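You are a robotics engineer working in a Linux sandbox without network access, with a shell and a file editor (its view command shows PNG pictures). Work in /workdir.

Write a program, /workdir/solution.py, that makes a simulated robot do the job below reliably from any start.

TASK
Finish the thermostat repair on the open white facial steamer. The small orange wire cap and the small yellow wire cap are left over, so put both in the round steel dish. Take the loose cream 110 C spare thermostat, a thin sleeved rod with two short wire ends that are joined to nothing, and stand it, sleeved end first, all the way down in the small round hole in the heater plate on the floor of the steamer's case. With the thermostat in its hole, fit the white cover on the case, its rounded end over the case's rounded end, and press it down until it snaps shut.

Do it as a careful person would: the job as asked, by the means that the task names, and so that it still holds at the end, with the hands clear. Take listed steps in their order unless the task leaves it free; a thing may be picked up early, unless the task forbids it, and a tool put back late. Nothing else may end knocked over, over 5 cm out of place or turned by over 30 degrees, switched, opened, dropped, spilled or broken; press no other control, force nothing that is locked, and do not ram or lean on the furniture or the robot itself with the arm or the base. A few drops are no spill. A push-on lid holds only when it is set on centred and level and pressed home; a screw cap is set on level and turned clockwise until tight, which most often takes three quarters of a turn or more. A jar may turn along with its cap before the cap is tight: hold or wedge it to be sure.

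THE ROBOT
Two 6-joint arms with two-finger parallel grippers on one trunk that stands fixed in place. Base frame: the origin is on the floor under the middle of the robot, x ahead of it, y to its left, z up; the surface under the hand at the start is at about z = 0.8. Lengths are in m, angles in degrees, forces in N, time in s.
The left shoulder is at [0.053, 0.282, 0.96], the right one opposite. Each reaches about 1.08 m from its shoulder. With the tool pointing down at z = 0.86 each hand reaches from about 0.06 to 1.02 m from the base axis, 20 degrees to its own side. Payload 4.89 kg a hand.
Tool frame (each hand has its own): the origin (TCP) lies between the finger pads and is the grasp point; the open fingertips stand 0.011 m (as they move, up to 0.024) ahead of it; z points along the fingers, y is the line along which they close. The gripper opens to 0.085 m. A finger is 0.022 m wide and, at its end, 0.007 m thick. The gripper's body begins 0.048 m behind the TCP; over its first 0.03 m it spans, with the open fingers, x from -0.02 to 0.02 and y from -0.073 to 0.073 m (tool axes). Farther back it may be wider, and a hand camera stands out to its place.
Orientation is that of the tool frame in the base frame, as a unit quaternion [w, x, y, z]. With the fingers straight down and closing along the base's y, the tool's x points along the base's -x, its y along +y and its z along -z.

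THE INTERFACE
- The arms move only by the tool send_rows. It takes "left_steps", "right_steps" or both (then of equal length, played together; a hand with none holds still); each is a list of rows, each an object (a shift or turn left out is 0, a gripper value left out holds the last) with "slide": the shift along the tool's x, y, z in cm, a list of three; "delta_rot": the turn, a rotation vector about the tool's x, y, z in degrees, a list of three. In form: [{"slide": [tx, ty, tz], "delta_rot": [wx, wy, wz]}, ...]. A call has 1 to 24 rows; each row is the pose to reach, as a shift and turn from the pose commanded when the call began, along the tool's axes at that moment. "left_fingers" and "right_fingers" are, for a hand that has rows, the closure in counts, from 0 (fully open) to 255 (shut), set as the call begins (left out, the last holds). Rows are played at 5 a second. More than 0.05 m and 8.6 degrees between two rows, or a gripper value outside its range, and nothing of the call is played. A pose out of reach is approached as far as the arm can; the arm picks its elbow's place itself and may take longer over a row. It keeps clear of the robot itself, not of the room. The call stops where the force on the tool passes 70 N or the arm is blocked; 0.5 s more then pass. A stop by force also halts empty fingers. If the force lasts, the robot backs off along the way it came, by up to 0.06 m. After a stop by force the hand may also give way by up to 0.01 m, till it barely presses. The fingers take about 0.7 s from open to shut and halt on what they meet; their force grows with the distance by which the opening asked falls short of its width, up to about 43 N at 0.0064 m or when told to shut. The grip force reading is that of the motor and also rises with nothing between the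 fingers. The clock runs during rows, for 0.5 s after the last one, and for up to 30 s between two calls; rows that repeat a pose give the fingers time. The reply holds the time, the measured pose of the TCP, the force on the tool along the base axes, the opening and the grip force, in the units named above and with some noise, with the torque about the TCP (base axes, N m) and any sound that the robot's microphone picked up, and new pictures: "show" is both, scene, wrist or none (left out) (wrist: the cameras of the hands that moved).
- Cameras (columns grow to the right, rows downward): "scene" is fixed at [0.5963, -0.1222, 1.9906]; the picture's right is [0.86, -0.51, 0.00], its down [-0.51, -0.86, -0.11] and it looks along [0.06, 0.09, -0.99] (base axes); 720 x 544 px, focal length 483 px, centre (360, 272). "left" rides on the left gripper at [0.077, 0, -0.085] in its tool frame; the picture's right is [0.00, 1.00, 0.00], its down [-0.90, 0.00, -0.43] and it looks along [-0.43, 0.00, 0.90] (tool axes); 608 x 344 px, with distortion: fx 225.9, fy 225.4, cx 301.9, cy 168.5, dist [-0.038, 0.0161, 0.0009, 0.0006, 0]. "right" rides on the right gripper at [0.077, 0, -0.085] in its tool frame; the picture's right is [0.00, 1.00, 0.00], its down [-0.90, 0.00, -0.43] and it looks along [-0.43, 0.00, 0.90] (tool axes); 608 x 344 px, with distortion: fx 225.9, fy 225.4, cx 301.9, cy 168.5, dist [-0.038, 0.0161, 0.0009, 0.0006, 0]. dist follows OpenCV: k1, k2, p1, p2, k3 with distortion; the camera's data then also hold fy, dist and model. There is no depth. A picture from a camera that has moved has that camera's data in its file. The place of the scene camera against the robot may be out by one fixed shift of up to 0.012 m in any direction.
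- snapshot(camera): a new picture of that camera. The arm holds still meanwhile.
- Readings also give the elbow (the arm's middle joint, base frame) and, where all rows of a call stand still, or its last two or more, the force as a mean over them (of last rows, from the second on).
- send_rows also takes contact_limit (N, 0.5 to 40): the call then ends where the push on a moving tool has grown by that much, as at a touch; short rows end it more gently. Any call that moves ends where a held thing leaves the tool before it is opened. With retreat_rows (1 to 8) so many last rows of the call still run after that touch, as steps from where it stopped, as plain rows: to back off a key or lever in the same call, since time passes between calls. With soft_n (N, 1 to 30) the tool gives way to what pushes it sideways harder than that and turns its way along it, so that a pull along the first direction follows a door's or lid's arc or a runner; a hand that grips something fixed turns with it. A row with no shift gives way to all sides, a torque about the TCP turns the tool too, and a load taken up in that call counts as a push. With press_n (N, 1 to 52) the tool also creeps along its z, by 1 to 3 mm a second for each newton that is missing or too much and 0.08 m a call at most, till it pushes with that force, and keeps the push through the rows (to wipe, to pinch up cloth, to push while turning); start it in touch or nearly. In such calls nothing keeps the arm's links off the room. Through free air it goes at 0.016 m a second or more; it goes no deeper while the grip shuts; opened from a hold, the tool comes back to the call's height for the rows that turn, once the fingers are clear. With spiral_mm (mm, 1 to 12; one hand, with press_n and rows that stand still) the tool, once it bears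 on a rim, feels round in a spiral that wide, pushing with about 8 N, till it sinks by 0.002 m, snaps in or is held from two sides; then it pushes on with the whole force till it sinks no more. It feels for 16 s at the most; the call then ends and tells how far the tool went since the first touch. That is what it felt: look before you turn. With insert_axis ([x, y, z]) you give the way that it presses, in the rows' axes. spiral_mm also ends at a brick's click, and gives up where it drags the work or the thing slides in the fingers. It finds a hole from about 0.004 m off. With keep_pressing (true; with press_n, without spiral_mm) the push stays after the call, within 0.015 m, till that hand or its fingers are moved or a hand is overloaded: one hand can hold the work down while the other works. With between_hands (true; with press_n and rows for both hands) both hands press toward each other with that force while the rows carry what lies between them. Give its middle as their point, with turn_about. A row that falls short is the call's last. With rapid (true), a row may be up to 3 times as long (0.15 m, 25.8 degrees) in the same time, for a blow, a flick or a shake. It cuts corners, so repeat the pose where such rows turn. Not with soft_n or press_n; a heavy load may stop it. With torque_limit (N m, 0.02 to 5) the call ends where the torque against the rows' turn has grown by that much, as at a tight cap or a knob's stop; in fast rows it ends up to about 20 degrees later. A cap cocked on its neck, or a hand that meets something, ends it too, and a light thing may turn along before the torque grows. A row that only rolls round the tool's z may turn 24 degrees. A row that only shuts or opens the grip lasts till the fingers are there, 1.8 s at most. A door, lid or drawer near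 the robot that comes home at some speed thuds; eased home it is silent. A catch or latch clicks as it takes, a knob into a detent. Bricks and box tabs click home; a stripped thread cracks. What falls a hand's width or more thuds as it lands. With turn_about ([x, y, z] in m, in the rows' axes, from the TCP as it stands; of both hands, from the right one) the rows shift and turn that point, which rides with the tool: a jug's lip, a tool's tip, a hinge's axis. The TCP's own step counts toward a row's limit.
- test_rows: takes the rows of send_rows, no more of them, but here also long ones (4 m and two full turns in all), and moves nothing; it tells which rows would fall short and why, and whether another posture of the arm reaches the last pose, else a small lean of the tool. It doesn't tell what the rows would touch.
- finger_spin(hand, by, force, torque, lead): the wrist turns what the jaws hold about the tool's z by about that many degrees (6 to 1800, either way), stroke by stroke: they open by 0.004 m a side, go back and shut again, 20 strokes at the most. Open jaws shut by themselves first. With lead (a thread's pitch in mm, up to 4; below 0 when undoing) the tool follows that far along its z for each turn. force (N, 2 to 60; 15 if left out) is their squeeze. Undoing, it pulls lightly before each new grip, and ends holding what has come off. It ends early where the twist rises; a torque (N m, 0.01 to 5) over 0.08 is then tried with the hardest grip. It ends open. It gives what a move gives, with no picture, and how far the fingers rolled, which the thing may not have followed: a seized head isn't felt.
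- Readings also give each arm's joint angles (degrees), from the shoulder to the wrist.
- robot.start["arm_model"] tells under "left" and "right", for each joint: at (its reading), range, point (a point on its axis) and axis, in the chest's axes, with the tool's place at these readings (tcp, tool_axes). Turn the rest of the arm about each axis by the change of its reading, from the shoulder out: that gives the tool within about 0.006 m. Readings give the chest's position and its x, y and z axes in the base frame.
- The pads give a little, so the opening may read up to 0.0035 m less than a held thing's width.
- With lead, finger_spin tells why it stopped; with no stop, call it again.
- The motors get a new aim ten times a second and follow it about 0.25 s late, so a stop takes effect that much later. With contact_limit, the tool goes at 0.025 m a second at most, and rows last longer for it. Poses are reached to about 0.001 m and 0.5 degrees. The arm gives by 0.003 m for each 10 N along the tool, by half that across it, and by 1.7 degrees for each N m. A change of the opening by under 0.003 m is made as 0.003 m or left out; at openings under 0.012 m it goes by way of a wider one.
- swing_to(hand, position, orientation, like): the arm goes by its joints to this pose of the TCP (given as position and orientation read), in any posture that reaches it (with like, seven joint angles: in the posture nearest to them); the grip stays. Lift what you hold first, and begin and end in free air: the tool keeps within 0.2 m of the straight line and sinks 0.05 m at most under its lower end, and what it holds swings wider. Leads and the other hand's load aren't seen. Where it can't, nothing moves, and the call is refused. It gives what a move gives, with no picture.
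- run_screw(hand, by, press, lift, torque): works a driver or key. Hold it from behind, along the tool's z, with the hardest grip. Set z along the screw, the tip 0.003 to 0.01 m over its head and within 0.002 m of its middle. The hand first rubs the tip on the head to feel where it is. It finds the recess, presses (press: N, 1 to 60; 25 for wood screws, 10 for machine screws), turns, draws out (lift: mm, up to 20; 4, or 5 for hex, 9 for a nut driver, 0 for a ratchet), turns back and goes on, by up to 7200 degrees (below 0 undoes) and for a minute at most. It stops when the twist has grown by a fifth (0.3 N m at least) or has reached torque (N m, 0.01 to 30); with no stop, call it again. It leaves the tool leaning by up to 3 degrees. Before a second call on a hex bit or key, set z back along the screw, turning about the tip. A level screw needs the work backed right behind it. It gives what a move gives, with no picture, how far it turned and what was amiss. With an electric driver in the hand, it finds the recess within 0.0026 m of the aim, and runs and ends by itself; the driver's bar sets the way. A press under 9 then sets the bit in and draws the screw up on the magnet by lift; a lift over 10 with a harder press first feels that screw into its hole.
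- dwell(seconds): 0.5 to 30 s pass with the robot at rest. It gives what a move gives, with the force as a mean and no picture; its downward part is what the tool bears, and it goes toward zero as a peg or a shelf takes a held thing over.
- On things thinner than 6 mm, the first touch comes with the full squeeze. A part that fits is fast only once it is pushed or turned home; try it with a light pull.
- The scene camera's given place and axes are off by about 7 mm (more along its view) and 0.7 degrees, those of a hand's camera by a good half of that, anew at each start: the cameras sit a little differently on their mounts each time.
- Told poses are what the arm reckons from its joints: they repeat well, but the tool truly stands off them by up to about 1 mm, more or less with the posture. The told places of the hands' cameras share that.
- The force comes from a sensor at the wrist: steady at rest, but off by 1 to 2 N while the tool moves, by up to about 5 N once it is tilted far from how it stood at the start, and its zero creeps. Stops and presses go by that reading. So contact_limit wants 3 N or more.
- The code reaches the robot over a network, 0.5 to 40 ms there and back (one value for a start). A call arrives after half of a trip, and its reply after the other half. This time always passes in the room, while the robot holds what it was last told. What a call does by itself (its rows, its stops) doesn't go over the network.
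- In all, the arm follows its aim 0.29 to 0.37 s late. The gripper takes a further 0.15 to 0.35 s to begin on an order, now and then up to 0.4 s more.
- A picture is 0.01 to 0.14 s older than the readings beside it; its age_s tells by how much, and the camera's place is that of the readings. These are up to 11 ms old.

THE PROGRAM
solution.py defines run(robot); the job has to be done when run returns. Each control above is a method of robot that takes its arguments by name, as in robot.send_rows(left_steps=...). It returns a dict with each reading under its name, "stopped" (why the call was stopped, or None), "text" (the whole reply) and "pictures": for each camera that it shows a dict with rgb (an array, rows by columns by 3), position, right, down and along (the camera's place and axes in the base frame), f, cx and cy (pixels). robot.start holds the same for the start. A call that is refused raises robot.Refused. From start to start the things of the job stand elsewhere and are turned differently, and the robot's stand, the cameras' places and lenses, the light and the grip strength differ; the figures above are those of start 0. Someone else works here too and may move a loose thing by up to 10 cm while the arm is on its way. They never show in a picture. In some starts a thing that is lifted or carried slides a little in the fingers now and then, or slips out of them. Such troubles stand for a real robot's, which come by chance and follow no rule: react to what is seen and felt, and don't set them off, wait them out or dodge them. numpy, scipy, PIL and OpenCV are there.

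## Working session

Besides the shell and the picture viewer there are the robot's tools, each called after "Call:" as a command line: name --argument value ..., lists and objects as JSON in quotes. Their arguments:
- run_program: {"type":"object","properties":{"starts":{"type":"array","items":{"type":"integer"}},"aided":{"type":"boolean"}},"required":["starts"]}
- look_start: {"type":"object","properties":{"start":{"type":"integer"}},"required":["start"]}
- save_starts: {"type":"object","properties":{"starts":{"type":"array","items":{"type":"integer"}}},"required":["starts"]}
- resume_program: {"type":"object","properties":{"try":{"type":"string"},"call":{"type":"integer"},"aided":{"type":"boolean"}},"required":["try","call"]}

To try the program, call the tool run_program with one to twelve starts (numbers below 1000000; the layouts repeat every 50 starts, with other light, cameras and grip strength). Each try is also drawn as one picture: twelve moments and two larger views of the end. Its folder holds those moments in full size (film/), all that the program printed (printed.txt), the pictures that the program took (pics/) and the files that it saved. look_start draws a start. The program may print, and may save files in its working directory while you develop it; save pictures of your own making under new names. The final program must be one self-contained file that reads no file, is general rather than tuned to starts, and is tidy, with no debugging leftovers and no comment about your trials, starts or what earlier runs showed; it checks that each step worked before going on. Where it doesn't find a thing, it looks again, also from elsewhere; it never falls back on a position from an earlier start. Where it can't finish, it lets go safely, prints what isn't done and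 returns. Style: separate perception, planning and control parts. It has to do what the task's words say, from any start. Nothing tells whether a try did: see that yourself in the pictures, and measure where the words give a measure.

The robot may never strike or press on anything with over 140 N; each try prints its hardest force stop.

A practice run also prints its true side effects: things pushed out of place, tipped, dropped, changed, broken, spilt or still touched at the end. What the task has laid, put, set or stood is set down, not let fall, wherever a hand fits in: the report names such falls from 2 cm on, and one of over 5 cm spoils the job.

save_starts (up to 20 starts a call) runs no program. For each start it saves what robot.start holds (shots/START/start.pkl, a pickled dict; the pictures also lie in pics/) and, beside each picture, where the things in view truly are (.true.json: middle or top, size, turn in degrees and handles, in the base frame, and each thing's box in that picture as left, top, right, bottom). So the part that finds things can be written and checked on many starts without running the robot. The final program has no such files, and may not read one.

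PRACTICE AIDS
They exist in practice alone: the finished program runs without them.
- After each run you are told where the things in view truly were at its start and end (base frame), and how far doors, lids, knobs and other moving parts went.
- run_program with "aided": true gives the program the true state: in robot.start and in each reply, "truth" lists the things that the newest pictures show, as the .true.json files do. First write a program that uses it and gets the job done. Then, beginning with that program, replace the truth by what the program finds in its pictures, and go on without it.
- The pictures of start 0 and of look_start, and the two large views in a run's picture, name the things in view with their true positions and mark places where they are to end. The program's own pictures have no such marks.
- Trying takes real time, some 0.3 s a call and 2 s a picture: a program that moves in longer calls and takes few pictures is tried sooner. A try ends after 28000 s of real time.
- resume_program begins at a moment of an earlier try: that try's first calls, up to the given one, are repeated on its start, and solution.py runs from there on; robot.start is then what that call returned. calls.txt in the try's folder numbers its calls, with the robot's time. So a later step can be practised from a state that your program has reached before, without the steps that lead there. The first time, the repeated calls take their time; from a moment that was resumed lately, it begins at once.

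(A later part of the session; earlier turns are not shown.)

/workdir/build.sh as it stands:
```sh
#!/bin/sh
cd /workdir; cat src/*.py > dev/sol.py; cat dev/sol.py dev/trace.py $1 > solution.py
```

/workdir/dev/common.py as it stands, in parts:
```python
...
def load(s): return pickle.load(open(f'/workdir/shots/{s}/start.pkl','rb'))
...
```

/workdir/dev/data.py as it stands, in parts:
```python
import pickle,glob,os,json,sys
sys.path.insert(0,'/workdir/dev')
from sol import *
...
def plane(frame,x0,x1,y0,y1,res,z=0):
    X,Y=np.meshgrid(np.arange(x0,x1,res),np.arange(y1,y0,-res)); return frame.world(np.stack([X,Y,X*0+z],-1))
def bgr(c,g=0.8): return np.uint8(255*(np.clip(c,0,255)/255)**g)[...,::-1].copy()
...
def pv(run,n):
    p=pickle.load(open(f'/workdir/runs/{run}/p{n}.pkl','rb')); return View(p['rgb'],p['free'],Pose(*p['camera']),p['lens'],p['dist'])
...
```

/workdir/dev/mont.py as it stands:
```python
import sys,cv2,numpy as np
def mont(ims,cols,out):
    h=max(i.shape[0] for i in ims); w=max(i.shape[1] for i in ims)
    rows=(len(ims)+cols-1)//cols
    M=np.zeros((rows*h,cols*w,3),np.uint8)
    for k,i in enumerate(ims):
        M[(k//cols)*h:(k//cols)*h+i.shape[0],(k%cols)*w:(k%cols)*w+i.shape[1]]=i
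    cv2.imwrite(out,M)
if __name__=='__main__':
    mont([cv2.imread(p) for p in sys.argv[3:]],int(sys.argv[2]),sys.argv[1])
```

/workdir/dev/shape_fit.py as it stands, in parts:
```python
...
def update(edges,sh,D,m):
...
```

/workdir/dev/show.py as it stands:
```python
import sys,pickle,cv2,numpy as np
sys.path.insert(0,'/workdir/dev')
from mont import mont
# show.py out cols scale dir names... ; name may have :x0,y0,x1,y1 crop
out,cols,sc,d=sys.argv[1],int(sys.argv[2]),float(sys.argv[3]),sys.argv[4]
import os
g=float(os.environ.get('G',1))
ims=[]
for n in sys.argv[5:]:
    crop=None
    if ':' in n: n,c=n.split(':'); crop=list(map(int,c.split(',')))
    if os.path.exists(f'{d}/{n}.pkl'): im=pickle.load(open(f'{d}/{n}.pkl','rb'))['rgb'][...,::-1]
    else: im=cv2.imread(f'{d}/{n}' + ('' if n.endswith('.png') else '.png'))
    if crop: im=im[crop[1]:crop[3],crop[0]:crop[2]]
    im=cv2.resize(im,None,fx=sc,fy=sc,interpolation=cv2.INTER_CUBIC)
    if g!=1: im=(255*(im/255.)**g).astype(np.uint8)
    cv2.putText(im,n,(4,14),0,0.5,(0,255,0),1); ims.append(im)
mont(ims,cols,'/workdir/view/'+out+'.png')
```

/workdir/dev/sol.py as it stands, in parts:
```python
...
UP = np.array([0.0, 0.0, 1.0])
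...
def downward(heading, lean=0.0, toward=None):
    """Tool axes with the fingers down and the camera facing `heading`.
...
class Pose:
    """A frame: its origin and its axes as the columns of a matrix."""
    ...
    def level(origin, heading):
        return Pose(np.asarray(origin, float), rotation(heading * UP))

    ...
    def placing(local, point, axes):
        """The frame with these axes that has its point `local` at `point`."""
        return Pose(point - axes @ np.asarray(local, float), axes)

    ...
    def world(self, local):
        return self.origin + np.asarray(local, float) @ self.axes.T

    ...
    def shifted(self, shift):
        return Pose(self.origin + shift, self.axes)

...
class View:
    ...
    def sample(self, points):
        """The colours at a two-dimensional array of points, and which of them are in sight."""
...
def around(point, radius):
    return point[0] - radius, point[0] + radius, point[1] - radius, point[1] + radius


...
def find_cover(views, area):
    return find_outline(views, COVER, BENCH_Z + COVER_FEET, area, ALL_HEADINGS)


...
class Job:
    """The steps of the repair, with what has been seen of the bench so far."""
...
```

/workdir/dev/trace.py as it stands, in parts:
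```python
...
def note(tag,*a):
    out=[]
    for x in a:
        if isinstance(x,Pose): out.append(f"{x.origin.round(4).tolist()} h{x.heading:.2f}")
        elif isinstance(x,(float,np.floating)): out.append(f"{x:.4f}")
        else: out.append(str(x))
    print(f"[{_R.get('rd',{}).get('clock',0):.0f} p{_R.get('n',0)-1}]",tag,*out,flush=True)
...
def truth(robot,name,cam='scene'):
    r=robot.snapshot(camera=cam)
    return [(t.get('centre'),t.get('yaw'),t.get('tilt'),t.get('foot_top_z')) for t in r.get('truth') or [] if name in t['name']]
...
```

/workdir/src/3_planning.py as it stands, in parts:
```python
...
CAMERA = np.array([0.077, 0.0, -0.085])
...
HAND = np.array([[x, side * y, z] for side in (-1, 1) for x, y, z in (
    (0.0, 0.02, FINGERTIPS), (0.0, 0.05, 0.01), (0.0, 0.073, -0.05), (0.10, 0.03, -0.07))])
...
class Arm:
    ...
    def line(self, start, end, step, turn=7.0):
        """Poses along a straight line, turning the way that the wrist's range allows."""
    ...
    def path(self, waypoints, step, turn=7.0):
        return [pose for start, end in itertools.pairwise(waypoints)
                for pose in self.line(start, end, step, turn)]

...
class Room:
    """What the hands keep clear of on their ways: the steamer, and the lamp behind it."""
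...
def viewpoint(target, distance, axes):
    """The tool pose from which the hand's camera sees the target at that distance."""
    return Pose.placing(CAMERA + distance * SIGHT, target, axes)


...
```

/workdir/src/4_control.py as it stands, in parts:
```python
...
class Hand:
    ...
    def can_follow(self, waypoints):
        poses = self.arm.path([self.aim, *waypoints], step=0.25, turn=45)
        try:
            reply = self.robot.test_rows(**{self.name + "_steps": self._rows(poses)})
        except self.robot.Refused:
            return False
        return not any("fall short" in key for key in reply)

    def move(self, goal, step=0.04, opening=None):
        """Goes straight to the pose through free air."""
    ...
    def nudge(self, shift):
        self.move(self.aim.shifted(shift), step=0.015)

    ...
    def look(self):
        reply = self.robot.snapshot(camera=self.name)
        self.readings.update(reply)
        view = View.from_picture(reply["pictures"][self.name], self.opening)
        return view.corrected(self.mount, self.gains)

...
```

View /workdir/view/a.png

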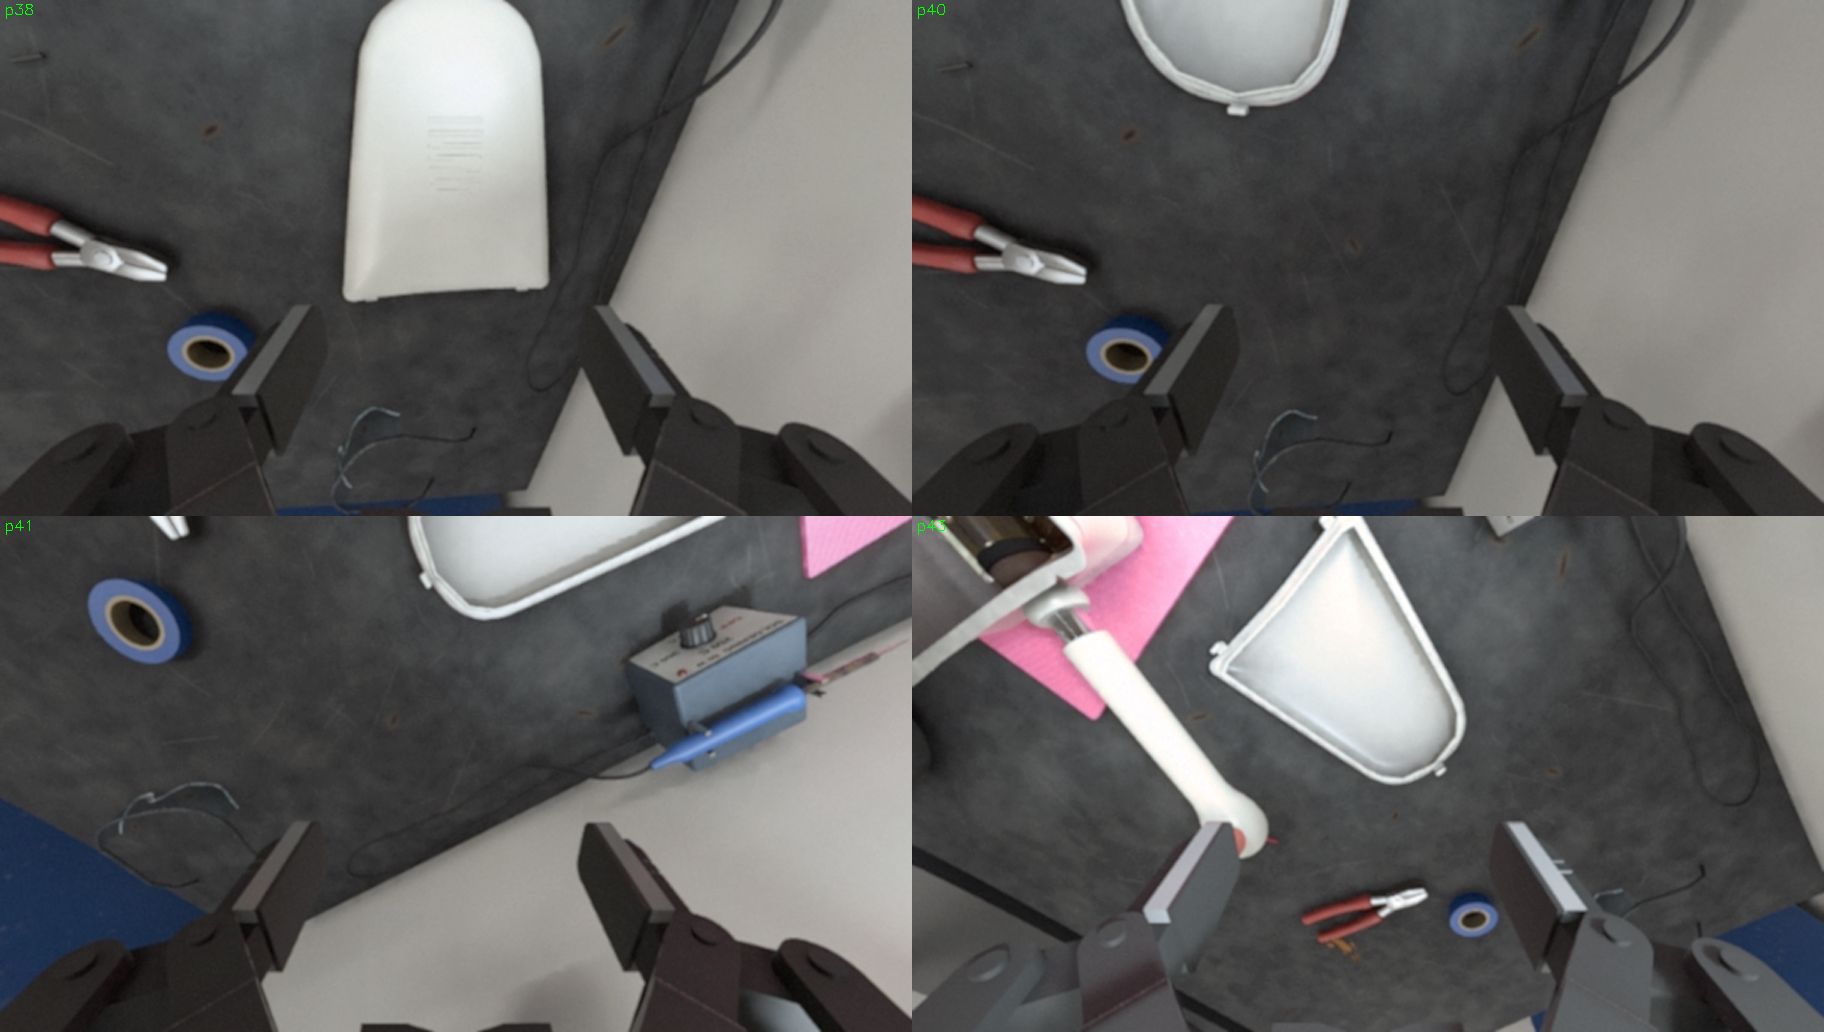

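```bash
cd /workdir && python3 - <<'E'
import json,glob
d=json.load(open('shots/0/pics/000_scene.true.json'))
for t in d['things']: print(t)
E
python3 dev/show.py a 2 1.2 runs/021_start4/film 09_250s 10_310s; ls dev
```

```text
{'name': 'wire cap', 'centre': [0.894, 0.316, 0.81], 'size': [0.01, 0.01, 0.032], 'yaw': 96.0, 'tilt': 90, 'foot_top_z': [0.805, 0.815], 'box': [364, 115, 375, 125]}
{'name': 'steel parts dish', 'centre': [0.394, 0.026, 0.821], 'size': [0.15, 0.146, 0.042], 'yaw': -82.0, 'tilt': 0, 'foot_top_z': [0.8, 0.842], 'box': [219, 288, 283, 352]}
{'name': 'wire cap', 'centre': [0.902, 0.277, 0.81], 'size': [0.01, 0.01, 0.032], 'yaw': 79.0, 'tilt': 90, 'foot_top_z': [0.805, 0.815], 'box': [374, 128, 386, 135]}
{'name': 'spare thermostat', 'centre': [0.401, -0.15, 0.804], 'size': [0.007, 0.007, 0.062], 'yaw': 90.0, 'tilt': 90, 'foot_top_z': [0.8, 0.807], 'box': [281, 374, 304, 390]}
{'name': 'heater hole', 'top': [0.673, 0.01, 0.819], 'size': [0.01, 0.01], 'yaw': -90.0}
{'name': 'facial steamer', 'centre': [0.645, -0.008, 0.875], 'size': [0.224, 0.181, 0.14], 'yaw': -90.0, 'tilt': 0, 'foot_top_z': [0.805, 0.945], 'box': [300, 225, 411, 339]}
{'name': 'steam nozzle', 'centre': [0.645, -0.25, 0.87], 'handles': [[0.645, -0.316, 0.903]], 'moves': 'turns', 'axis': [0.0, -1.0, 0.0], 'pivot': [0.645, -0.19, 0.867], 'now': 0.0, 'shut_open': [0.0, 90.0], 'box': [370, 315, 433, 407]}
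{'name': 'heat knob', 'centre': [0.545, -0.024, 0.889], 'moves': 'turns', 'axis': [1.0, 0.0, 0.0], 'pivot': [0.554, -0.024, 0.889], 'now': 35.0, 'shut_open': [-35.0, 35.0], 'box': [310, 297, 321, 310]}
{'name': 'white lamp lead', 'centre': [0.619, 0.076, 0.881], 'corners': [[0.627, 0.075, 0.895], [0.626, 0.083, 0.86], [0.612, 0.074, 0.885], [0.615, 0.071, 0.893]], 'top_z': 0.897}
{'name': 'steamer power switch', 'centre': [0.542, 0.031, 0.884], 'handles': [[0.538, 0.031, 0.882]], 'moves': 'turns', 'axis': [0.0, 1.0, 0.0], 'pivot': [0.553, 0.031, 0.889], 'now': -25.0, 'shut_open': [-25.0, 25.0]}
{'name': 'insulating tape', 'centre': [0.65, 0.335, 0.814], 'size': [0.062, 0.062, 0.019], 'yaw': 50.0, 'tilt': 0, 'foot_top_z': [0.805, 0.824], 'box': [269, 147, 295, 174]}
{'name': 'wired thermostat', 'centre': [0.596, -0.032, 0.844], 'size': [0.007, 0.007, 0.04], 'yaw': 177.0, 'tilt': 90, 'foot_top_z': [0.84, 0.847], 'box': [333, 289, 343, 305]}
{'name': 'blue wire', 'centre': [0.661, 0.064, 0.871], 'corners': [[0.673, 0.042, 0.866], [0.644, 0.077, 0.863], [0.642, 0.076, 0.859], [0.673, 0.042, 0.866]], 'top_z': 0.877}
{'name': 'brown wire', 'centre': [0.619, 0.055, 0.851], 'corners': [[0.637, 0.063, 0.86], [0.61, 0.065, 0.85], [0.608, 0.054, 0.842], [0.616, 0.03, 0.842]], 'top_z': 0.863, 'box': [321, 251, 332, 270]}
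{'name': 'red wire', 'centre': [0.646, 0.04, 0.884], 'corners': [[0.668, 0.064, 0.887], [0.642, 0.083, 0.859], [0.619, 0.004, 0.883], [0.64, -0.001, 0.882]], 'top_z': 0.896, 'box': [332, 241, 347, 278]}
{'name': 'thermostat lead', 'centre': [0.614, -0.004, 0.861], 'corners': [[0.641, -0.004, 0.882], [0.641, -0.004, 0.882], [0.601, 0.007, 0.845], [0.599, -0.012, 0.844]], 'top_z': 0.883, 'box': [330, 275, 348, 289]}
cal0.pkl
common.py
d1.py
data.py
e1.py
e2.py
e3.py
e4.py
e5.py
e6.py
e7.py
e8.py
e9.py
geo.py
lib.py
mg.py
mont.py
shape_fit.py
show.py
sol.py
stub.py
t_dish.py
t_hole.py
t_seat.py
t_small.py
trace.py
x.py
```

View /workdir/view/a.png

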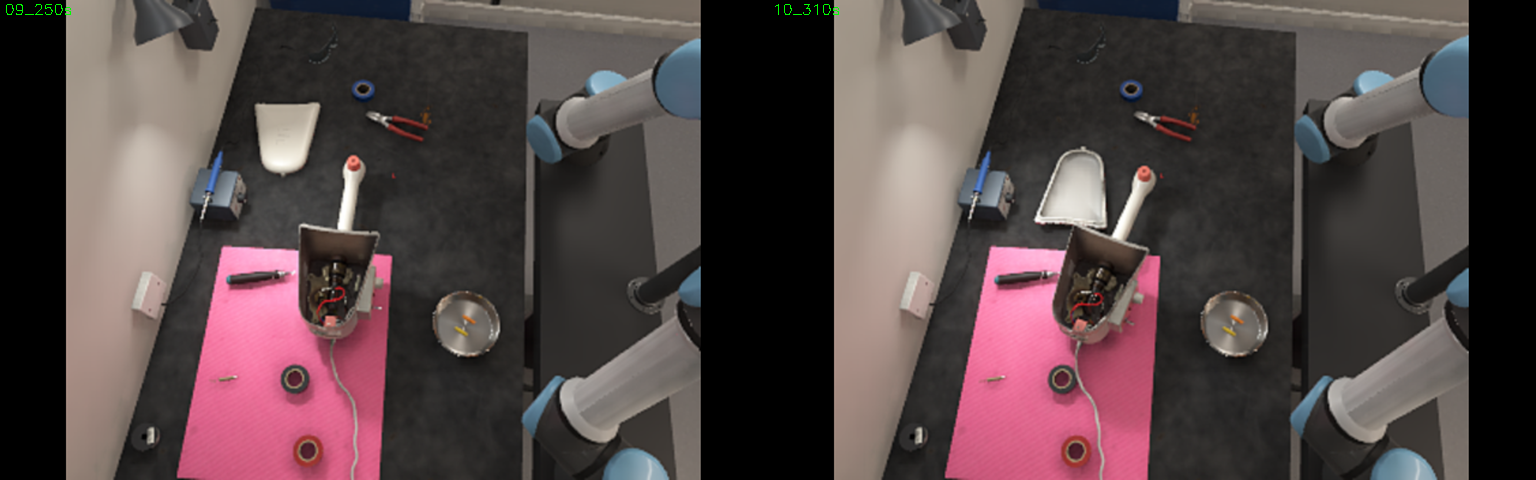

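```bash
cd /workdir && cat dev/x.py dev/mg.py; grep -n -B6 -A14 'left the tool' runs/021_start26/printed.txt | cut -c1-260 | head -60; grep -A8 'close cover' runs/021_start48/printed.txt | cut -c1-260
```

```text
ERR=Pose.level([0.002,0.004,0],-1)
MOUNT=[0.0025852806625423137, -0.0027271346817204596, 0.006119352606132669, 0.282091146072339, -0.21419672608111529, -0.04723143482616511]
GAINS=[0.9487179487179488, 1.0105820105820107, 1.0459770114942528]
38-[244 p37] found cover [0.8519, -0.4774, 0.809] h98.02
39-[251 p38] close steamer [0.6445, -0.0569, 0.945] h90.02
40-[254 p38]    off right [ 1.6 -0.6 -0. ] [0.8217, -0.4921, 1.0756] h98.04 [-15.7, 32.6, 0.0, 59.9, 100.3, 89.4, 66.1] [-0.5, 0.4, 0.6] 13 (0.085,) {}
41-[257 p39] close cover [0.8515, -0.4761, 0.809] h97.99
42-[267 p39] bench [0.8351, -0.3536, 0.8241] h98.19
43-[270 p39] gripped [0.8365, -0.3616, 0.8244] h98.11 0.0100
44:[272 p39]    ! right stopped in row 5 (right hand): the held thing left the tool; the commanded pose is now the measured one None [0.8363, -0.3613, 0.8996] h98.19 0.0000
45-Trouble: the cover slipped out of the right hand.
46-[278 p39]    off right [-0.2 -0.6 -3.5] [0.3598, -0.5606, 1.1465] h-179.77 [-49.2, -26.3, 0.0, 109.4, 83.5, 89.7, -49.4] [0.4, 0.2, 0.1] 13 (None,) {}
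47-[279 p39] found cover [0.8519, -0.4774, 0.809] h98.02
48-[284 p39]    off right [-1.1  0.7  2.5] [0.6742, -0.0562, 1.1525] h-179.89 [19.9, 30.2, 0.0, 50.0, 80.4, 90.2, 19.8] [-0.3, -0.3, 0.4] 16 (0.085,) {}
49-[287 p40] close steamer [0.6447, -0.057, 0.945] h90.06
50-[290 p40]    off right [ 1.6 -0.2  0.1] [0.8218, -0.4917, 1.0757] h98.00 [-15.6, 32.2, 0.0, 60.5, 101.3, 89.6, 66.2] [-0.1, 0.7, 0.6] 13 (0.085,) {}
51-[292 p41] close cover [0.8525, -0.4807, 0.809] h98.09
52-[301 p41] bench [0.8359, -0.3578, 0.8242] h98.19
53-[305 p41] gripped [0.8367, -0.3652, 0.8242] h98.19 0.0100
54:[308 p41]    ! right stopped in row 6 (right hand): the held thing left the tool; the commanded pose is now the measured one thud [0.7895, -0.3652, 1.0254] h98.19 0.0000
55-Trouble: the cover slipped out of the right hand.
56-[313 p41]    off right [-0.2 -0.3 -3. ] [0.3598, -0.5603, 1.147] h-179.89 [-49.1, -26.1, 0.0, 109.2, 83.1, 89.8, -49.3] [0.2, 0.5, 0.8] 13 (None,) {}
57-[314 p41] found cover [0.8519, -0.4774, 0.809] h98.02
58-[319 p41]    off right [-1.   0.9  1.5] [0.6745, -0.0561, 1.1515] h-179.88 [19.9, 30.2, 0.0, 50.1, 80.6, 90.3, 19.9] [-0.4, -0.2, 0.4] 16 (0.085,) {}
59-[322 p42] close steamer [0.6447, -0.0572, 0.945] h90.04
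60-[325 p42]    off right [1.4 0.1 1.1] [0.8216, -0.4914, 1.0767] h97.86 [-15.6, 32.4, 0.0, 60.1, 100.8, 89.6, 66.5] [-0.2, 0.8, 0.3] 13 (0.085,) {}
61-[327 p43] close cover [0.8206, -0.4759, 0.809] h97.63
62-[336 p43] bench [0.8048, -0.3531, 0.824] h97.54
63-[341 p43] gripped [0.8053, -0.3612, 0.8242] h97.54 0.0100
64-[345 p43]    off right [-1.6  0.1 -0.3] [0.7781, -0.3609, 1.0517] h97.54 [-6.1, 30.6, 0.0, 64.1, 94.8, 89.7, 76.3] [-0.3, 0.0, -0.9] 8 (None,) {}
65-[350 p43]    off right [-1.8 -0.6 -1.2] [0.6408, 0.0626, 1.0508] h89.35 [29.5, 35.9, 0.0, 55.9, 92.2, 89.9, 120.1] [0.3, -0.2, -0.5] 19 (None,) {}
66-[352 p43] carried [([0.642, -0.057, 1.043], -90.0, 0, [1.027, 1.06])]
67-[367 p43] laid [0.6436, 0.0639, 0.9653] h89.35 [0.001  0.0007 0.0033] 0.3113
68-[375 p44] dark 0.0000
[322 p48] close cover [0.9012, -0.4753, 0.809] h97.96
[327 p48]    off right [0.1 0.2 1.5] [0.8841, -0.3524, 0.8655] h98.44 [-4.7, 52.7, 0.0, 53.8, 106.9, 89.7, 76.9] [-0.1, 0.4, 0.4] 2 (0.018,) {}
[332 p48] bench [0.8838, -0.352, 0.8236] h98.44
[335 p48] gripped [0.885, -0.3601, 0.8237] h98.44 0.0100
[344 p48]    off right [-2.7 -1.4  1.5] [0.6901, 0.0624, 1.0535] h89.35 [27.7, 42.9, 0.0, 43.7, 87.0, 89.8, 118.3] [0.1, 0.3, -1.1] 19 (None,) {}
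[345 p48] carried [([0.692, -0.057, 1.04], -90.0, 2, [1.021, 1.06])]
[354 p48] laid [0.693, 0.0641, 0.965] h89.03 [0.0002 0.0003 0.003 ] 0.0555
[361 p49] dark 0.0000
[361 p49] seat [0.0009, 0.0043, 0.003] h-0.26 0.0050
```

```bash
cd /workdir && cat > dev/x.py <<'E'
def run(robot):
    job=Job(robot); h=job.hands[1]
    note('start',h.pose,h.opening,h.readings['right_grasp_force'],truth(robot,'cover','right'),truth(robot,'cover'))
    for dz in [0.002,0.003,0.005,0.01,0.01,0.02,0.03,0.04]:
        h.nudge(dz*UP)
        r=robot.dwell(seconds=0.5); h.readings.update(r)
        note('up',h.pose,h.opening,r['right_grasp_force'],r['right_ft_force'],r['right_wrist_torque'],truth(robot,'cover'))
    for k in range(3):
        r=robot.dwell(seconds=3)
        note('wait',r['right_gripper_width'],r['right_wrist_torque'],truth(robot,'cover'))
E
./build.sh dev/x.py
```

```text
(no output)
```

Call:
resume_program --try "021_start4" --call 215 --aided true

```text
start 4: the program ran to its end; ended at 308 s after 32 calls; force stops 0; side effects: steamer/cap is still touched; picture: runs/022_start4/film.png
truly, at the start (base frame, m): wire cap middle [0.894, 0.416, 0.81], turned 96.0 degrees; steel parts dish middle [0.341, 0.13, 0.821], turned 152.0 degrees; wire cap middle [0.902, 0.377, 0.81], turned 79.0 degrees; spare thermostat middle [0.401, -0.05, 0.804], turned 90.0 degrees; heater hole top [0.673, 0.11, 0.819], turned -90.0 degrees; facial steamer middle [0.645, 0.092, 0.875], turned -90.0 degrees; white switch lead middle [0.605, 0.163, 0.9]; steamer power switch middle [0.542, 0.131, 0.884], turned to -25.0 degrees (shut -25.0, open 25.0); red wire middle [0.646, 0.14, 0.884]; blue wire middle [0.661, 0.164, 0.871]; heat knob middle [0.546, 0.076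, 0.889], turned to 35.0 degrees (shut -35.0, open 35.0); heater wire middle [0.663, 0.148, 0.857]; insulating tape middle [0.65, 0.435, 0.814], turned 50.0 degrees; thermostat lead middle [0.599, 0.12, 0.842]; red wire splice middle [0.655, 0.102, 0.882], turned 106.0 degrees; thermostat lead middle [0.614, 0.096, 0.861]
truly, at the end (base frame, m): wire cap middle [0.333, 0.115, 0.819], turned 64.0 degrees; steel parts dish middle [0.341, 0.13, 0.821], turned 152.0 degrees; wire cap middle [0.349, 0.145, 0.819], turned 64.0 degrees; spare thermostat middle [0.673, 0.109, 0.85], turned -169.0 degrees; heater hole top [0.673, 0.11, 0.819], turned -90.0 degrees; facial steamer middle [0.645, 0.092, 0.875], turned -90.0 degrees; steamer cover middle [0.853, -0.325, 0.888], turned -82.0 degrees; soldering station dial middle [0.915, -0.12, 0.839], turned to 0.0 degrees (shut 0.0, open 270.0); soldering iron middle [0.975, -0.114, 0.898], turned 0.0 degrees; soldering station middle [0.975, -0.12, 0.853], turned -90.0 degrees; steam nozzle middle [0.645, -0.15, 0.87], turned to 0.0 degrees (shut 0.0, open 90.0); soldering iron lead middle [1.0, -0.384, 0.813]; insulation offcut middle [0.595, -0.295, 0.802], turned 110.0 degrees; work lamp switch middle [0.975, -0.41, 1.121], turned to 25.0 degrees (shut -25.0, open 25.0); bit screwdriver middle [0.829, 0.07, 0.817], turned 104.0 degrees; soldering station cord middle [1.011, 0.068, 0.811]
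truly, parts that move: steamer power switch turns from -25 (shut) to 25 (open) degrees: -25 at the start, -25 to -25 on the way, -25 at the end; heat knob turns from -35 (shut) to 35 (open) degrees: 35 at the start, 35 to 35 on the way, 35 at the end; steam nozzle turns from 0 (shut) to 90 (open) degrees: 0 at the start, 0 to 0 on the way, 0 at the end; work lamp switch turns from -25 (shut) to 25 (open) degrees: 25 at the start, 25 to 25 on the way, 25 at the end; breaker test button slides from 0 (shut) to 2 (open) mm: -0 at the start, -0 to -0 on the way, -0 at the end; outlet breaker turns from -25 (shut) to 25 (open) degrees: 25 at the start, 25 to 25 on the way, 25 at the end; soldering station dial turns from 0 (shut) to 270 (open) degrees: 0 at the start, 0 to 0 on the way, 0 at the end
[280 p-1] start [0.8374, -0.2114, 0.8252] h98.27 0.0100 26.2000 [([0.853, -0.331, 0.816], -82.0, 0, [0.8, 0.832])] [([0.853, -0.331, 0.816], -82.0, 0, [0.8, 0.832])]
[282 p-1] up [0.8373, -0.2112, 0.8263] h98.27 0.0100 25.4000 [-0.1, 0.4, -0.7] [0.0, 0.04, 0.0] [([0.853, -0.331, 0.817], -82.0, 0, [0.8, 0.833])]
[284 p-1] up [0.8374, -0.2113, 0.829] h98.27 0.0100 25.9000 [-0.3, 0.4, -0.6] [-0.03, 0.0, -0.02] [([0.853, -0.331, 0.818], -82.0, 1, [0.8, 0.836])]
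[286 p-1] up [0.8374, -0.2114, 0.8348] h98.27 0.0100 25.7000 [-0.1, 0.0, -0.6] [0.05, 0.02, 0.01] [([0.854, -0.331, 0.821], -82.0, 2, [0.8, 0.842])]
[288 p-1] up [0.8372, -0.2111, 0.8448] h98.27 0.0100 25.9000 [-0.2, 0.6, -1.2] [0.0, 0.03, 0.0] [([0.854, -0.331, 0.826], -82.0, 5, [0.8, 0.852])]
[290 p-1] up [0.8373, -0.2117, 0.8549] h98.27 0.0100 25.8000 [0.1, 0.4, -0.6] [-0.03, 0.06, 0.0] [([0.854, -0.332, 0.831], -82.0, 7, [0.8, 0.862])]
[292 p-1] up [0.8376, -0.2114, 0.8747] h98.27 0.0100 25.9000 [0.1, 0.6, -0.8] [-0.01, 0.04, 0.01] [([0.854, -0.331, 0.841], -82.0, 13, [0.8, 0.882])]
[295 p-1] up [0.8375, -0.2112, 0.9049] h98.27 0.0100 25.9000 [-0.4, 0.3, -1.0] [0.05, -0.02, 0.0] [([0.854, -0.327, 0.855], -82.0, 20, [0.8, 0.911])]
[297 p-1] up [0.8373, -0.2112, 0.9446] h98.28 0.0100 25.8000 [-0.1, 0.1, -0.9] [0.13, 0.02, -0.01] [([0.853, -0.325, 0.888], -82.0, 24, [0.826, 0.95])]
[297 p-1] wait 0.0100 [0.17, 0.03, -0.01] [([0.853, -0.325, 0.888], -82.0, 24, [0.826, 0.95])]
[297 p-1] wait 0.0100 [0.13, 0.04, 0.0] [([0.853, -0.325, 0.888], -82.0, 24, [0.826, 0.95])]
[297 p-1] wait 0.0100 [0.13, 0.04, -0.01] [([0.853, -0.325, 0.888], -82.0, 24, [0.825, 0.95])]
```

```bash
cd /workdir && cat > dev/x.py <<'E'
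def run(robot):
    job=Job(robot); h=job.hands[1]
    p=_pk.load(open('/workdir/runs/021_start4/p43.pkl','rb')) if False else None
    t=truth(robot,'cover'); note('cover',t)
    job.room=Room(Pose.level([0.6615,0.1063,0.945],76.17))
    c=np.array(t[0][0]); f=Pose.level(c,t[0][1])
    h.move(Pose(np.array([0.75,-0.3,1.1]),downward(0)),opening=0.085)
    h.look()
    for s in (1,-1):
      nose=f.world([s*0.113,0,0.008])
      if nose[1]<c[1]: break
    note('nose',nose)
    for hd,lean,d in ((90,0,0.14),(0,35,0.15),(45,40,0.15),(90,45,0.15)):
        g=viewpoint(nose,d,downward(hd,lean))
        g=Pose.placing(CAMERA+d*np.array([-0.1,0,0.99]),nose,downward(hd,lean))
        note('g',g,g.world(HAND)[:,2].min())
        if h.can_follow([g.shifted(0.1*UP),g]):
            h.move(g.shifted(0.1*UP)); h.move(g); h.look(); h.move(g.shifted(0.1*UP))
E
./build.sh dev/x.py
```

```text
(no output)
```

Call:
resume_program --try "021_start4" --call 272 --aided true

```text
start 4: the program crashed; ended at 351 s after 1 calls; force stops 1, the hardest at 86 N; side effects: none; picture: runs/023_start4/film.png
truly, at the start (base frame, m): wire cap middle [0.894, 0.416, 0.81], turned 96.0 degrees; steel parts dish middle [0.341, 0.13, 0.821], turned 152.0 degrees; wire cap middle [0.902, 0.377, 0.81], turned 79.0 degrees; spare thermostat middle [0.401, -0.05, 0.804], turned 90.0 degrees; heater hole top [0.673, 0.11, 0.819], turned -90.0 degrees; facial steamer middle [0.645, 0.092, 0.875], turned -90.0 degrees; white switch lead middle [0.605, 0.163, 0.9]; steamer power switch middle [0.542, 0.131, 0.884], turned to -25.0 degrees (shut -25.0, open 25.0); red wire middle [0.646, 0.14, 0.884]; blue wire middle [0.661, 0.164, 0.871]; heat knob middle [0.546, 0.076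, 0.889], turned to 35.0 degrees (shut -35.0, open 35.0); heater wire middle [0.663, 0.148, 0.857]; insulating tape middle [0.65, 0.435, 0.814], turned 50.0 degrees; thermostat lead middle [0.599, 0.12, 0.842]; red wire splice middle [0.655, 0.102, 0.882], turned 106.0 degrees; thermostat lead middle [0.614, 0.096, 0.861]
truly, at the end (base frame, m): wire cap middle [0.333, 0.115, 0.819], turned 64.0 degrees; steel parts dish middle [0.341, 0.13, 0.821], turned 152.0 degrees; wire cap middle [0.349, 0.145, 0.819], turned 64.0 degrees; heater hole top [0.693, 0.115, 0.819], turned -104.0 degrees; facial steamer middle [0.661, 0.105, 0.875], turned -104.0 degrees; steamer cord middle [0.563, 0.596, 0.808]; pliers middle [0.559, -0.418, 0.808], turned -15.0 degrees; blackened fuse middle [0.62, 0.57, 0.803], turned -11.0 degrees
truly, parts that move: steamer power switch turns from -25 (shut) to 25 (open) degrees: -25 at the start, -25 to -25 on the way, -25 at the end; heat knob turns from -35 (shut) to 35 (open) degrees: 35 at the start, 35 to 35 on the way, 35 at the end; soldering station dial turns from 0 (shut) to 270 (open) degrees: 0 at the start, 0 to 0 on the way, 0 at the end; steam nozzle turns from 0 (shut) to 90 (open) degrees: 0 at the start, 0 to 0 on the way, 0 at the end; work lamp switch turns from -25 (shut) to 25 (open) degrees: 25 at the start, 25 to 25 on the way, 25 at the end
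[351 p-1] cover []
Traceback (most recent call last):
  File "solution.py", line 1416, in run
    c=np.array(t[0][0]); f=Pose.level(c,t[0][1])
               ~^^^
IndexError: list index out of range
```

```bash
cd /workdir && cat > dev/x.py <<'E'
def run(robot):
    job=Job(robot); h=job.hands[1]
    h.move(Pose(np.array([0.70,-0.3,1.12]),downward(0)),opening=0.085)
    t=truth(robot,'cover','right'); note('cover',t)
    h.look()
    c=np.array(t[0][0]); f=Pose.level(c,t[0][1])
    for s in (1,-1):
      nose=f.world([s*0.113,0,0.008])
      if nose[1]<c[1]: break
    note('nose',nose)
    for hd,lean,d in ((90,0,0.15),(0,30,0.16),(45,40,0.16),(90,45,0.16)):
        g=Pose.placing(CAMERA+d*np.array([-0.2,0,0.98]),nose,downward(hd,lean))
        note('g',g,g.world(HAND)[:,2].min())
        if h.can_follow([g.shifted(0.1*UP),g]):
            h.move(g.shifted(0.1*UP)); h.move(g); h.look(); h.move(g.shifted(0.1*UP))
E
./build.sh dev/x.py
```

```text
(no output)
```

Call:
resume_program --try "021_start4" --call 272 --aided true

```text
start 4: the program ran to its end; ended at 379 s after 25 calls; force stops 0; side effects: none; picture: runs/024_start4/film.png
truly, at the start (base frame, m): wire cap middle [0.894, 0.416, 0.81], turned 96.0 degrees; steel parts dish middle [0.341, 0.13, 0.821], turned 152.0 degrees; wire cap middle [0.902, 0.377, 0.81], turned 79.0 degrees; spare thermostat middle [0.401, -0.05, 0.804], turned 90.0 degrees; heater hole top [0.673, 0.11, 0.819], turned -90.0 degrees; facial steamer middle [0.645, 0.092, 0.875], turned -90.0 degrees; white switch lead middle [0.605, 0.163, 0.9]; steamer power switch middle [0.542, 0.131, 0.884], turned to -25.0 degrees (shut -25.0, open 25.0); red wire middle [0.646, 0.14, 0.884]; blue wire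 middle [0.661, 0.164, 0.871]; heat knob middle [0.546, 0.076, 0.889], turned to 35.0 degrees (shut -35.0, open 35.0); heater wire middle [0.663, 0.148, 0.857]; insulating tape middle [0.65, 0.435, 0.814], turned 50.0 degrees; thermostat lead middle [0.599, 0.12, 0.842]; red wire splice middle [0.655, 0.102, 0.882], turned 106.0 degrees; thermostat lead middle [0.614, 0.096, 0.861]
truly, at the end (base frame, m): wire cap middle [0.333, 0.115, 0.819], turned 64.0 degrees; steel parts dish middle [0.341, 0.13, 0.821], turned 152.0 degrees; wire cap middle [0.349, 0.145, 0.819], turned 64.0 degrees; heater hole top [0.693, 0.115, 0.819], turned -104.0 degrees; facial steamer middle [0.661, 0.105, 0.875], turned -104.0 degrees; steamer cover middle [0.76, -0.183, 0.816], turned 92.0 degrees; work lamp switch middle [0.975, -0.41, 1.121], turned to 25.0 degrees (shut -25.0, open 25.0); steam nozzle middle [0.602, -0.13, 0.87], turned to 0.0 degrees (shut 0.0, open 90.0); insulating tape middle [0.665, -0.51, 0.809], turned -20.0 degrees; soldering iron middle [0.975, -0.114, 0.898], turned 0.0 degrees; soldering station dial middle [0.915, -0.12, 0.839], turned to 0.0 degrees (shut 0.0, open 270.0); insulation offcut middle [0.55, -0.25, 0.802], turned 30.0 degrees; pliers middle [0.559, -0.418, 0.808], turned -15.0 degrees; soldering iron lead middle [1.0, -0.384, 0.813]; soldering station middle [0.975, -0.12, 0.853], turned -90.0 degrees; safety glasses middle [0.848, -0.675, 0.822], turned -110.0 degrees
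truly, parts that move: steamer power switch turns from -25 (shut) to 25 (open) degrees: -25 at the start, -25 to -25 on the way, -25 at the end; heat knob turns from -35 (shut) to 35 (open) degrees: 35 at the start, 35 to 35 on the way, 35 at the end; work lamp switch turns from -25 (shut) to 25 (open) degrees: 25 at the start, 25 to 25 on the way, 25 at the end; steam nozzle turns from 0 (shut) to 90 (open) degrees: 0 at the start, 0 to 0 on the way, 0 at the end; soldering station dial turns from 0 (shut) to 270 (open) degrees: 0 at the start, 0 to 0 on the way, 0 at the end
[355 p-1] cover [([0.76, -0.183, 0.816], 92.0, 180, [0.8, 0.832])]
[355 p0] nose [ 0.7639 -0.2959  0.824 ]
[355 p0] g [0.7639, -0.2489, 0.886] h-90.00 0.8620
[360 p0]    off right [-1.5 -0.2  0.1] [0.7624, -0.2491, 0.8861] h-89.92 [3.0, 37.4, 0.0, 78.1, 115.2, 90.0, -87.1] [-0.3, -0.1, 0.7] 4 (None,) {}
[362 p1] g [0.767, -0.2959, 0.9087] h180.00 0.8879
[369 p2] g [0.7557, -0.3042, 0.9079] h-135.00 0.8895
[374 p3] g [0.7639, -0.3149, 0.9066] h-90.00 0.8854
```

```bash
cd /workdir && G=1.6 python3 dev/show.py a 2 3.5 runs/024_start4 p1:180,30,420,230 p2:180,30,420,230 p3:180,30,420,230 p4:180,30,420,230
```

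```text
(no output)
```

View /workdir/view/a.png

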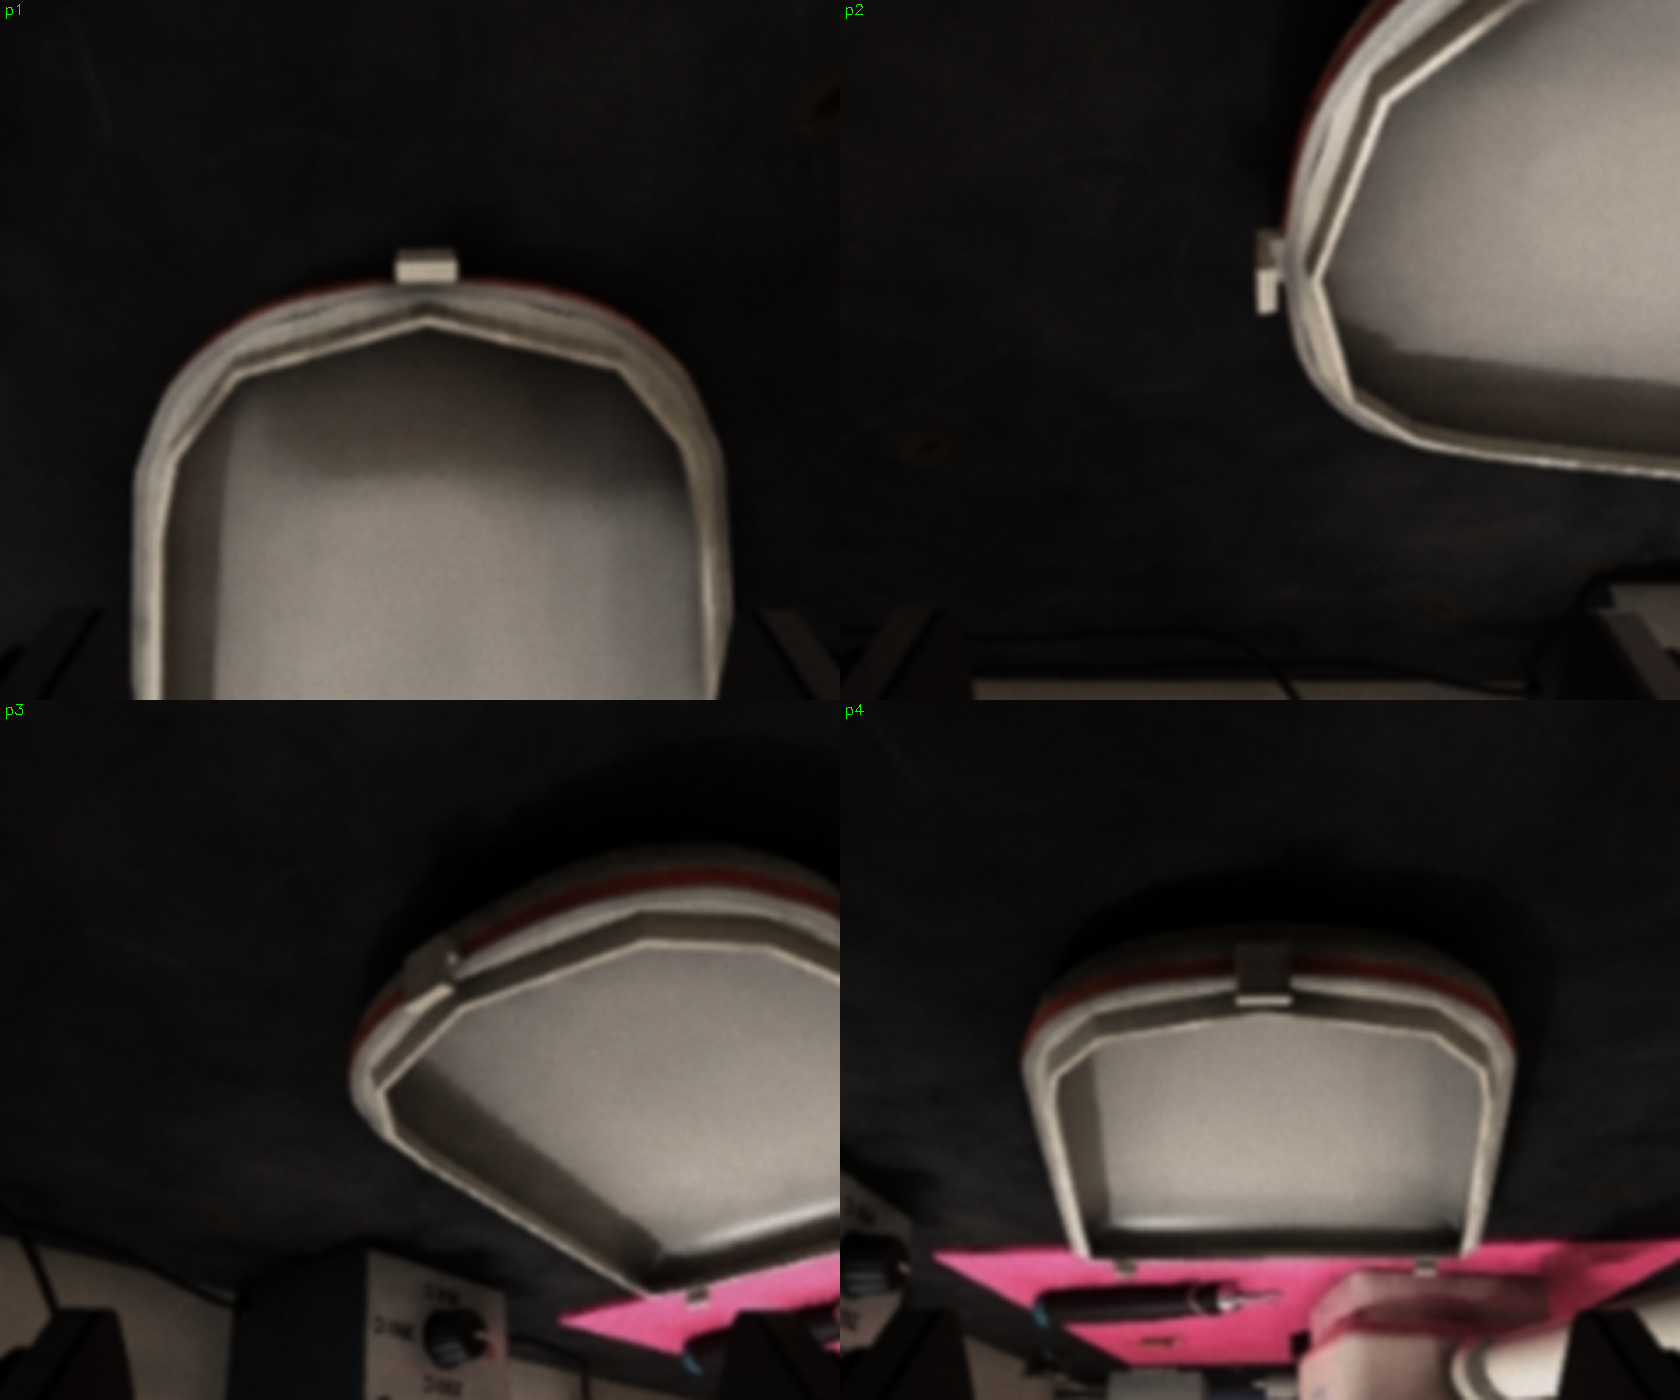

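```bash
cd /workdir && cat > dev/mkmg.py <<'E'
import sys,pickle,glob,re
run=sys.argv[1]; M={}
for f in sorted(glob.glob(f'/workdir/runs/{run}/p*.pkl'),key=lambda f:int(re.findall(r'p(\d+)\.pkl',f)[0])):
    p=pickle.load(open(f,'rb')); M[p['hand']]=([round(float(x),6) for x in p['mount']],[round(float(x),4) for x in p['gains']])
open('/workdir/dev/mg.py','w').write(f'''
MG={M}
def resumed(robot):
    job=Job(robot)
    for h in job.hands: h.mount,h.gains=map(np.array,MG[h.name])
    return job
''')
print(M)
E
python3 dev/mkmg.py 021_start4; sed -n 200,216p runs/021_start4/calls.txt
python3 - <<'E'
import sys; sys.path.insert(0,'/workdir/dev')
from data import *
v=pv('021_start4',38); c=find_cover([v],around([0.853,-0.326],0.05)); print(c.origin,c.heading)
g=plane(c,-0.13,0.13,-0.105,0.105,0.00025,z=0.003); col,seen=v.sample(g)
im=bgr(col,0.8)
for x in np.arange(-0.12,0.121,0.01): cv2.line(im,(int((x+.13)/.00025),0),(int((x+.13)/.00025),12),(0,255,0))
for y in np.arange(-0.1,0.101,0.01): cv2.line(im,(0,int((.105-y)/.00025)),(40,int((.105-y)/.00025)),(0,255,0)); cv2.putText(im,f'{y:.2f}',(0,int((.105-y)/.00025)-2),0,0.35,(0,255,0))
cv2.imwrite('view/a.png',im)
E
```

```text
{'left': ([-0.001414, -0.003597, 0.003576, 0.321232, 0.205534, -0.128797], [0.9651, 1.0026, 1.0347]), 'right': ([-0.001135, 0.002666, 0.007526, -0.20258, 0.636582, -0.323939], [0.9389, 1.0108, 1.0567])}
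200 262.4 s send_rows
201 263.4 s send_rows
202 264.8 s send_rows
203 264.8 s snapshot
204 264.9 s test_rows
205 266.4 s send_rows
206 267.4 s send_rows
207 269.0 s send_rows
208 270.0 s send_rows
209 271.4 s send_rows
210 272.4 s send_rows
211 273.4 s send_rows
212 276.4 s send_rows
213 277.4 s send_rows
214 278.8 s send_rows
215 280.0 s send_rows
216 280.0 s test_rows
[ 0.8535 -0.3262  0.809 ] 98.0048669342907
```

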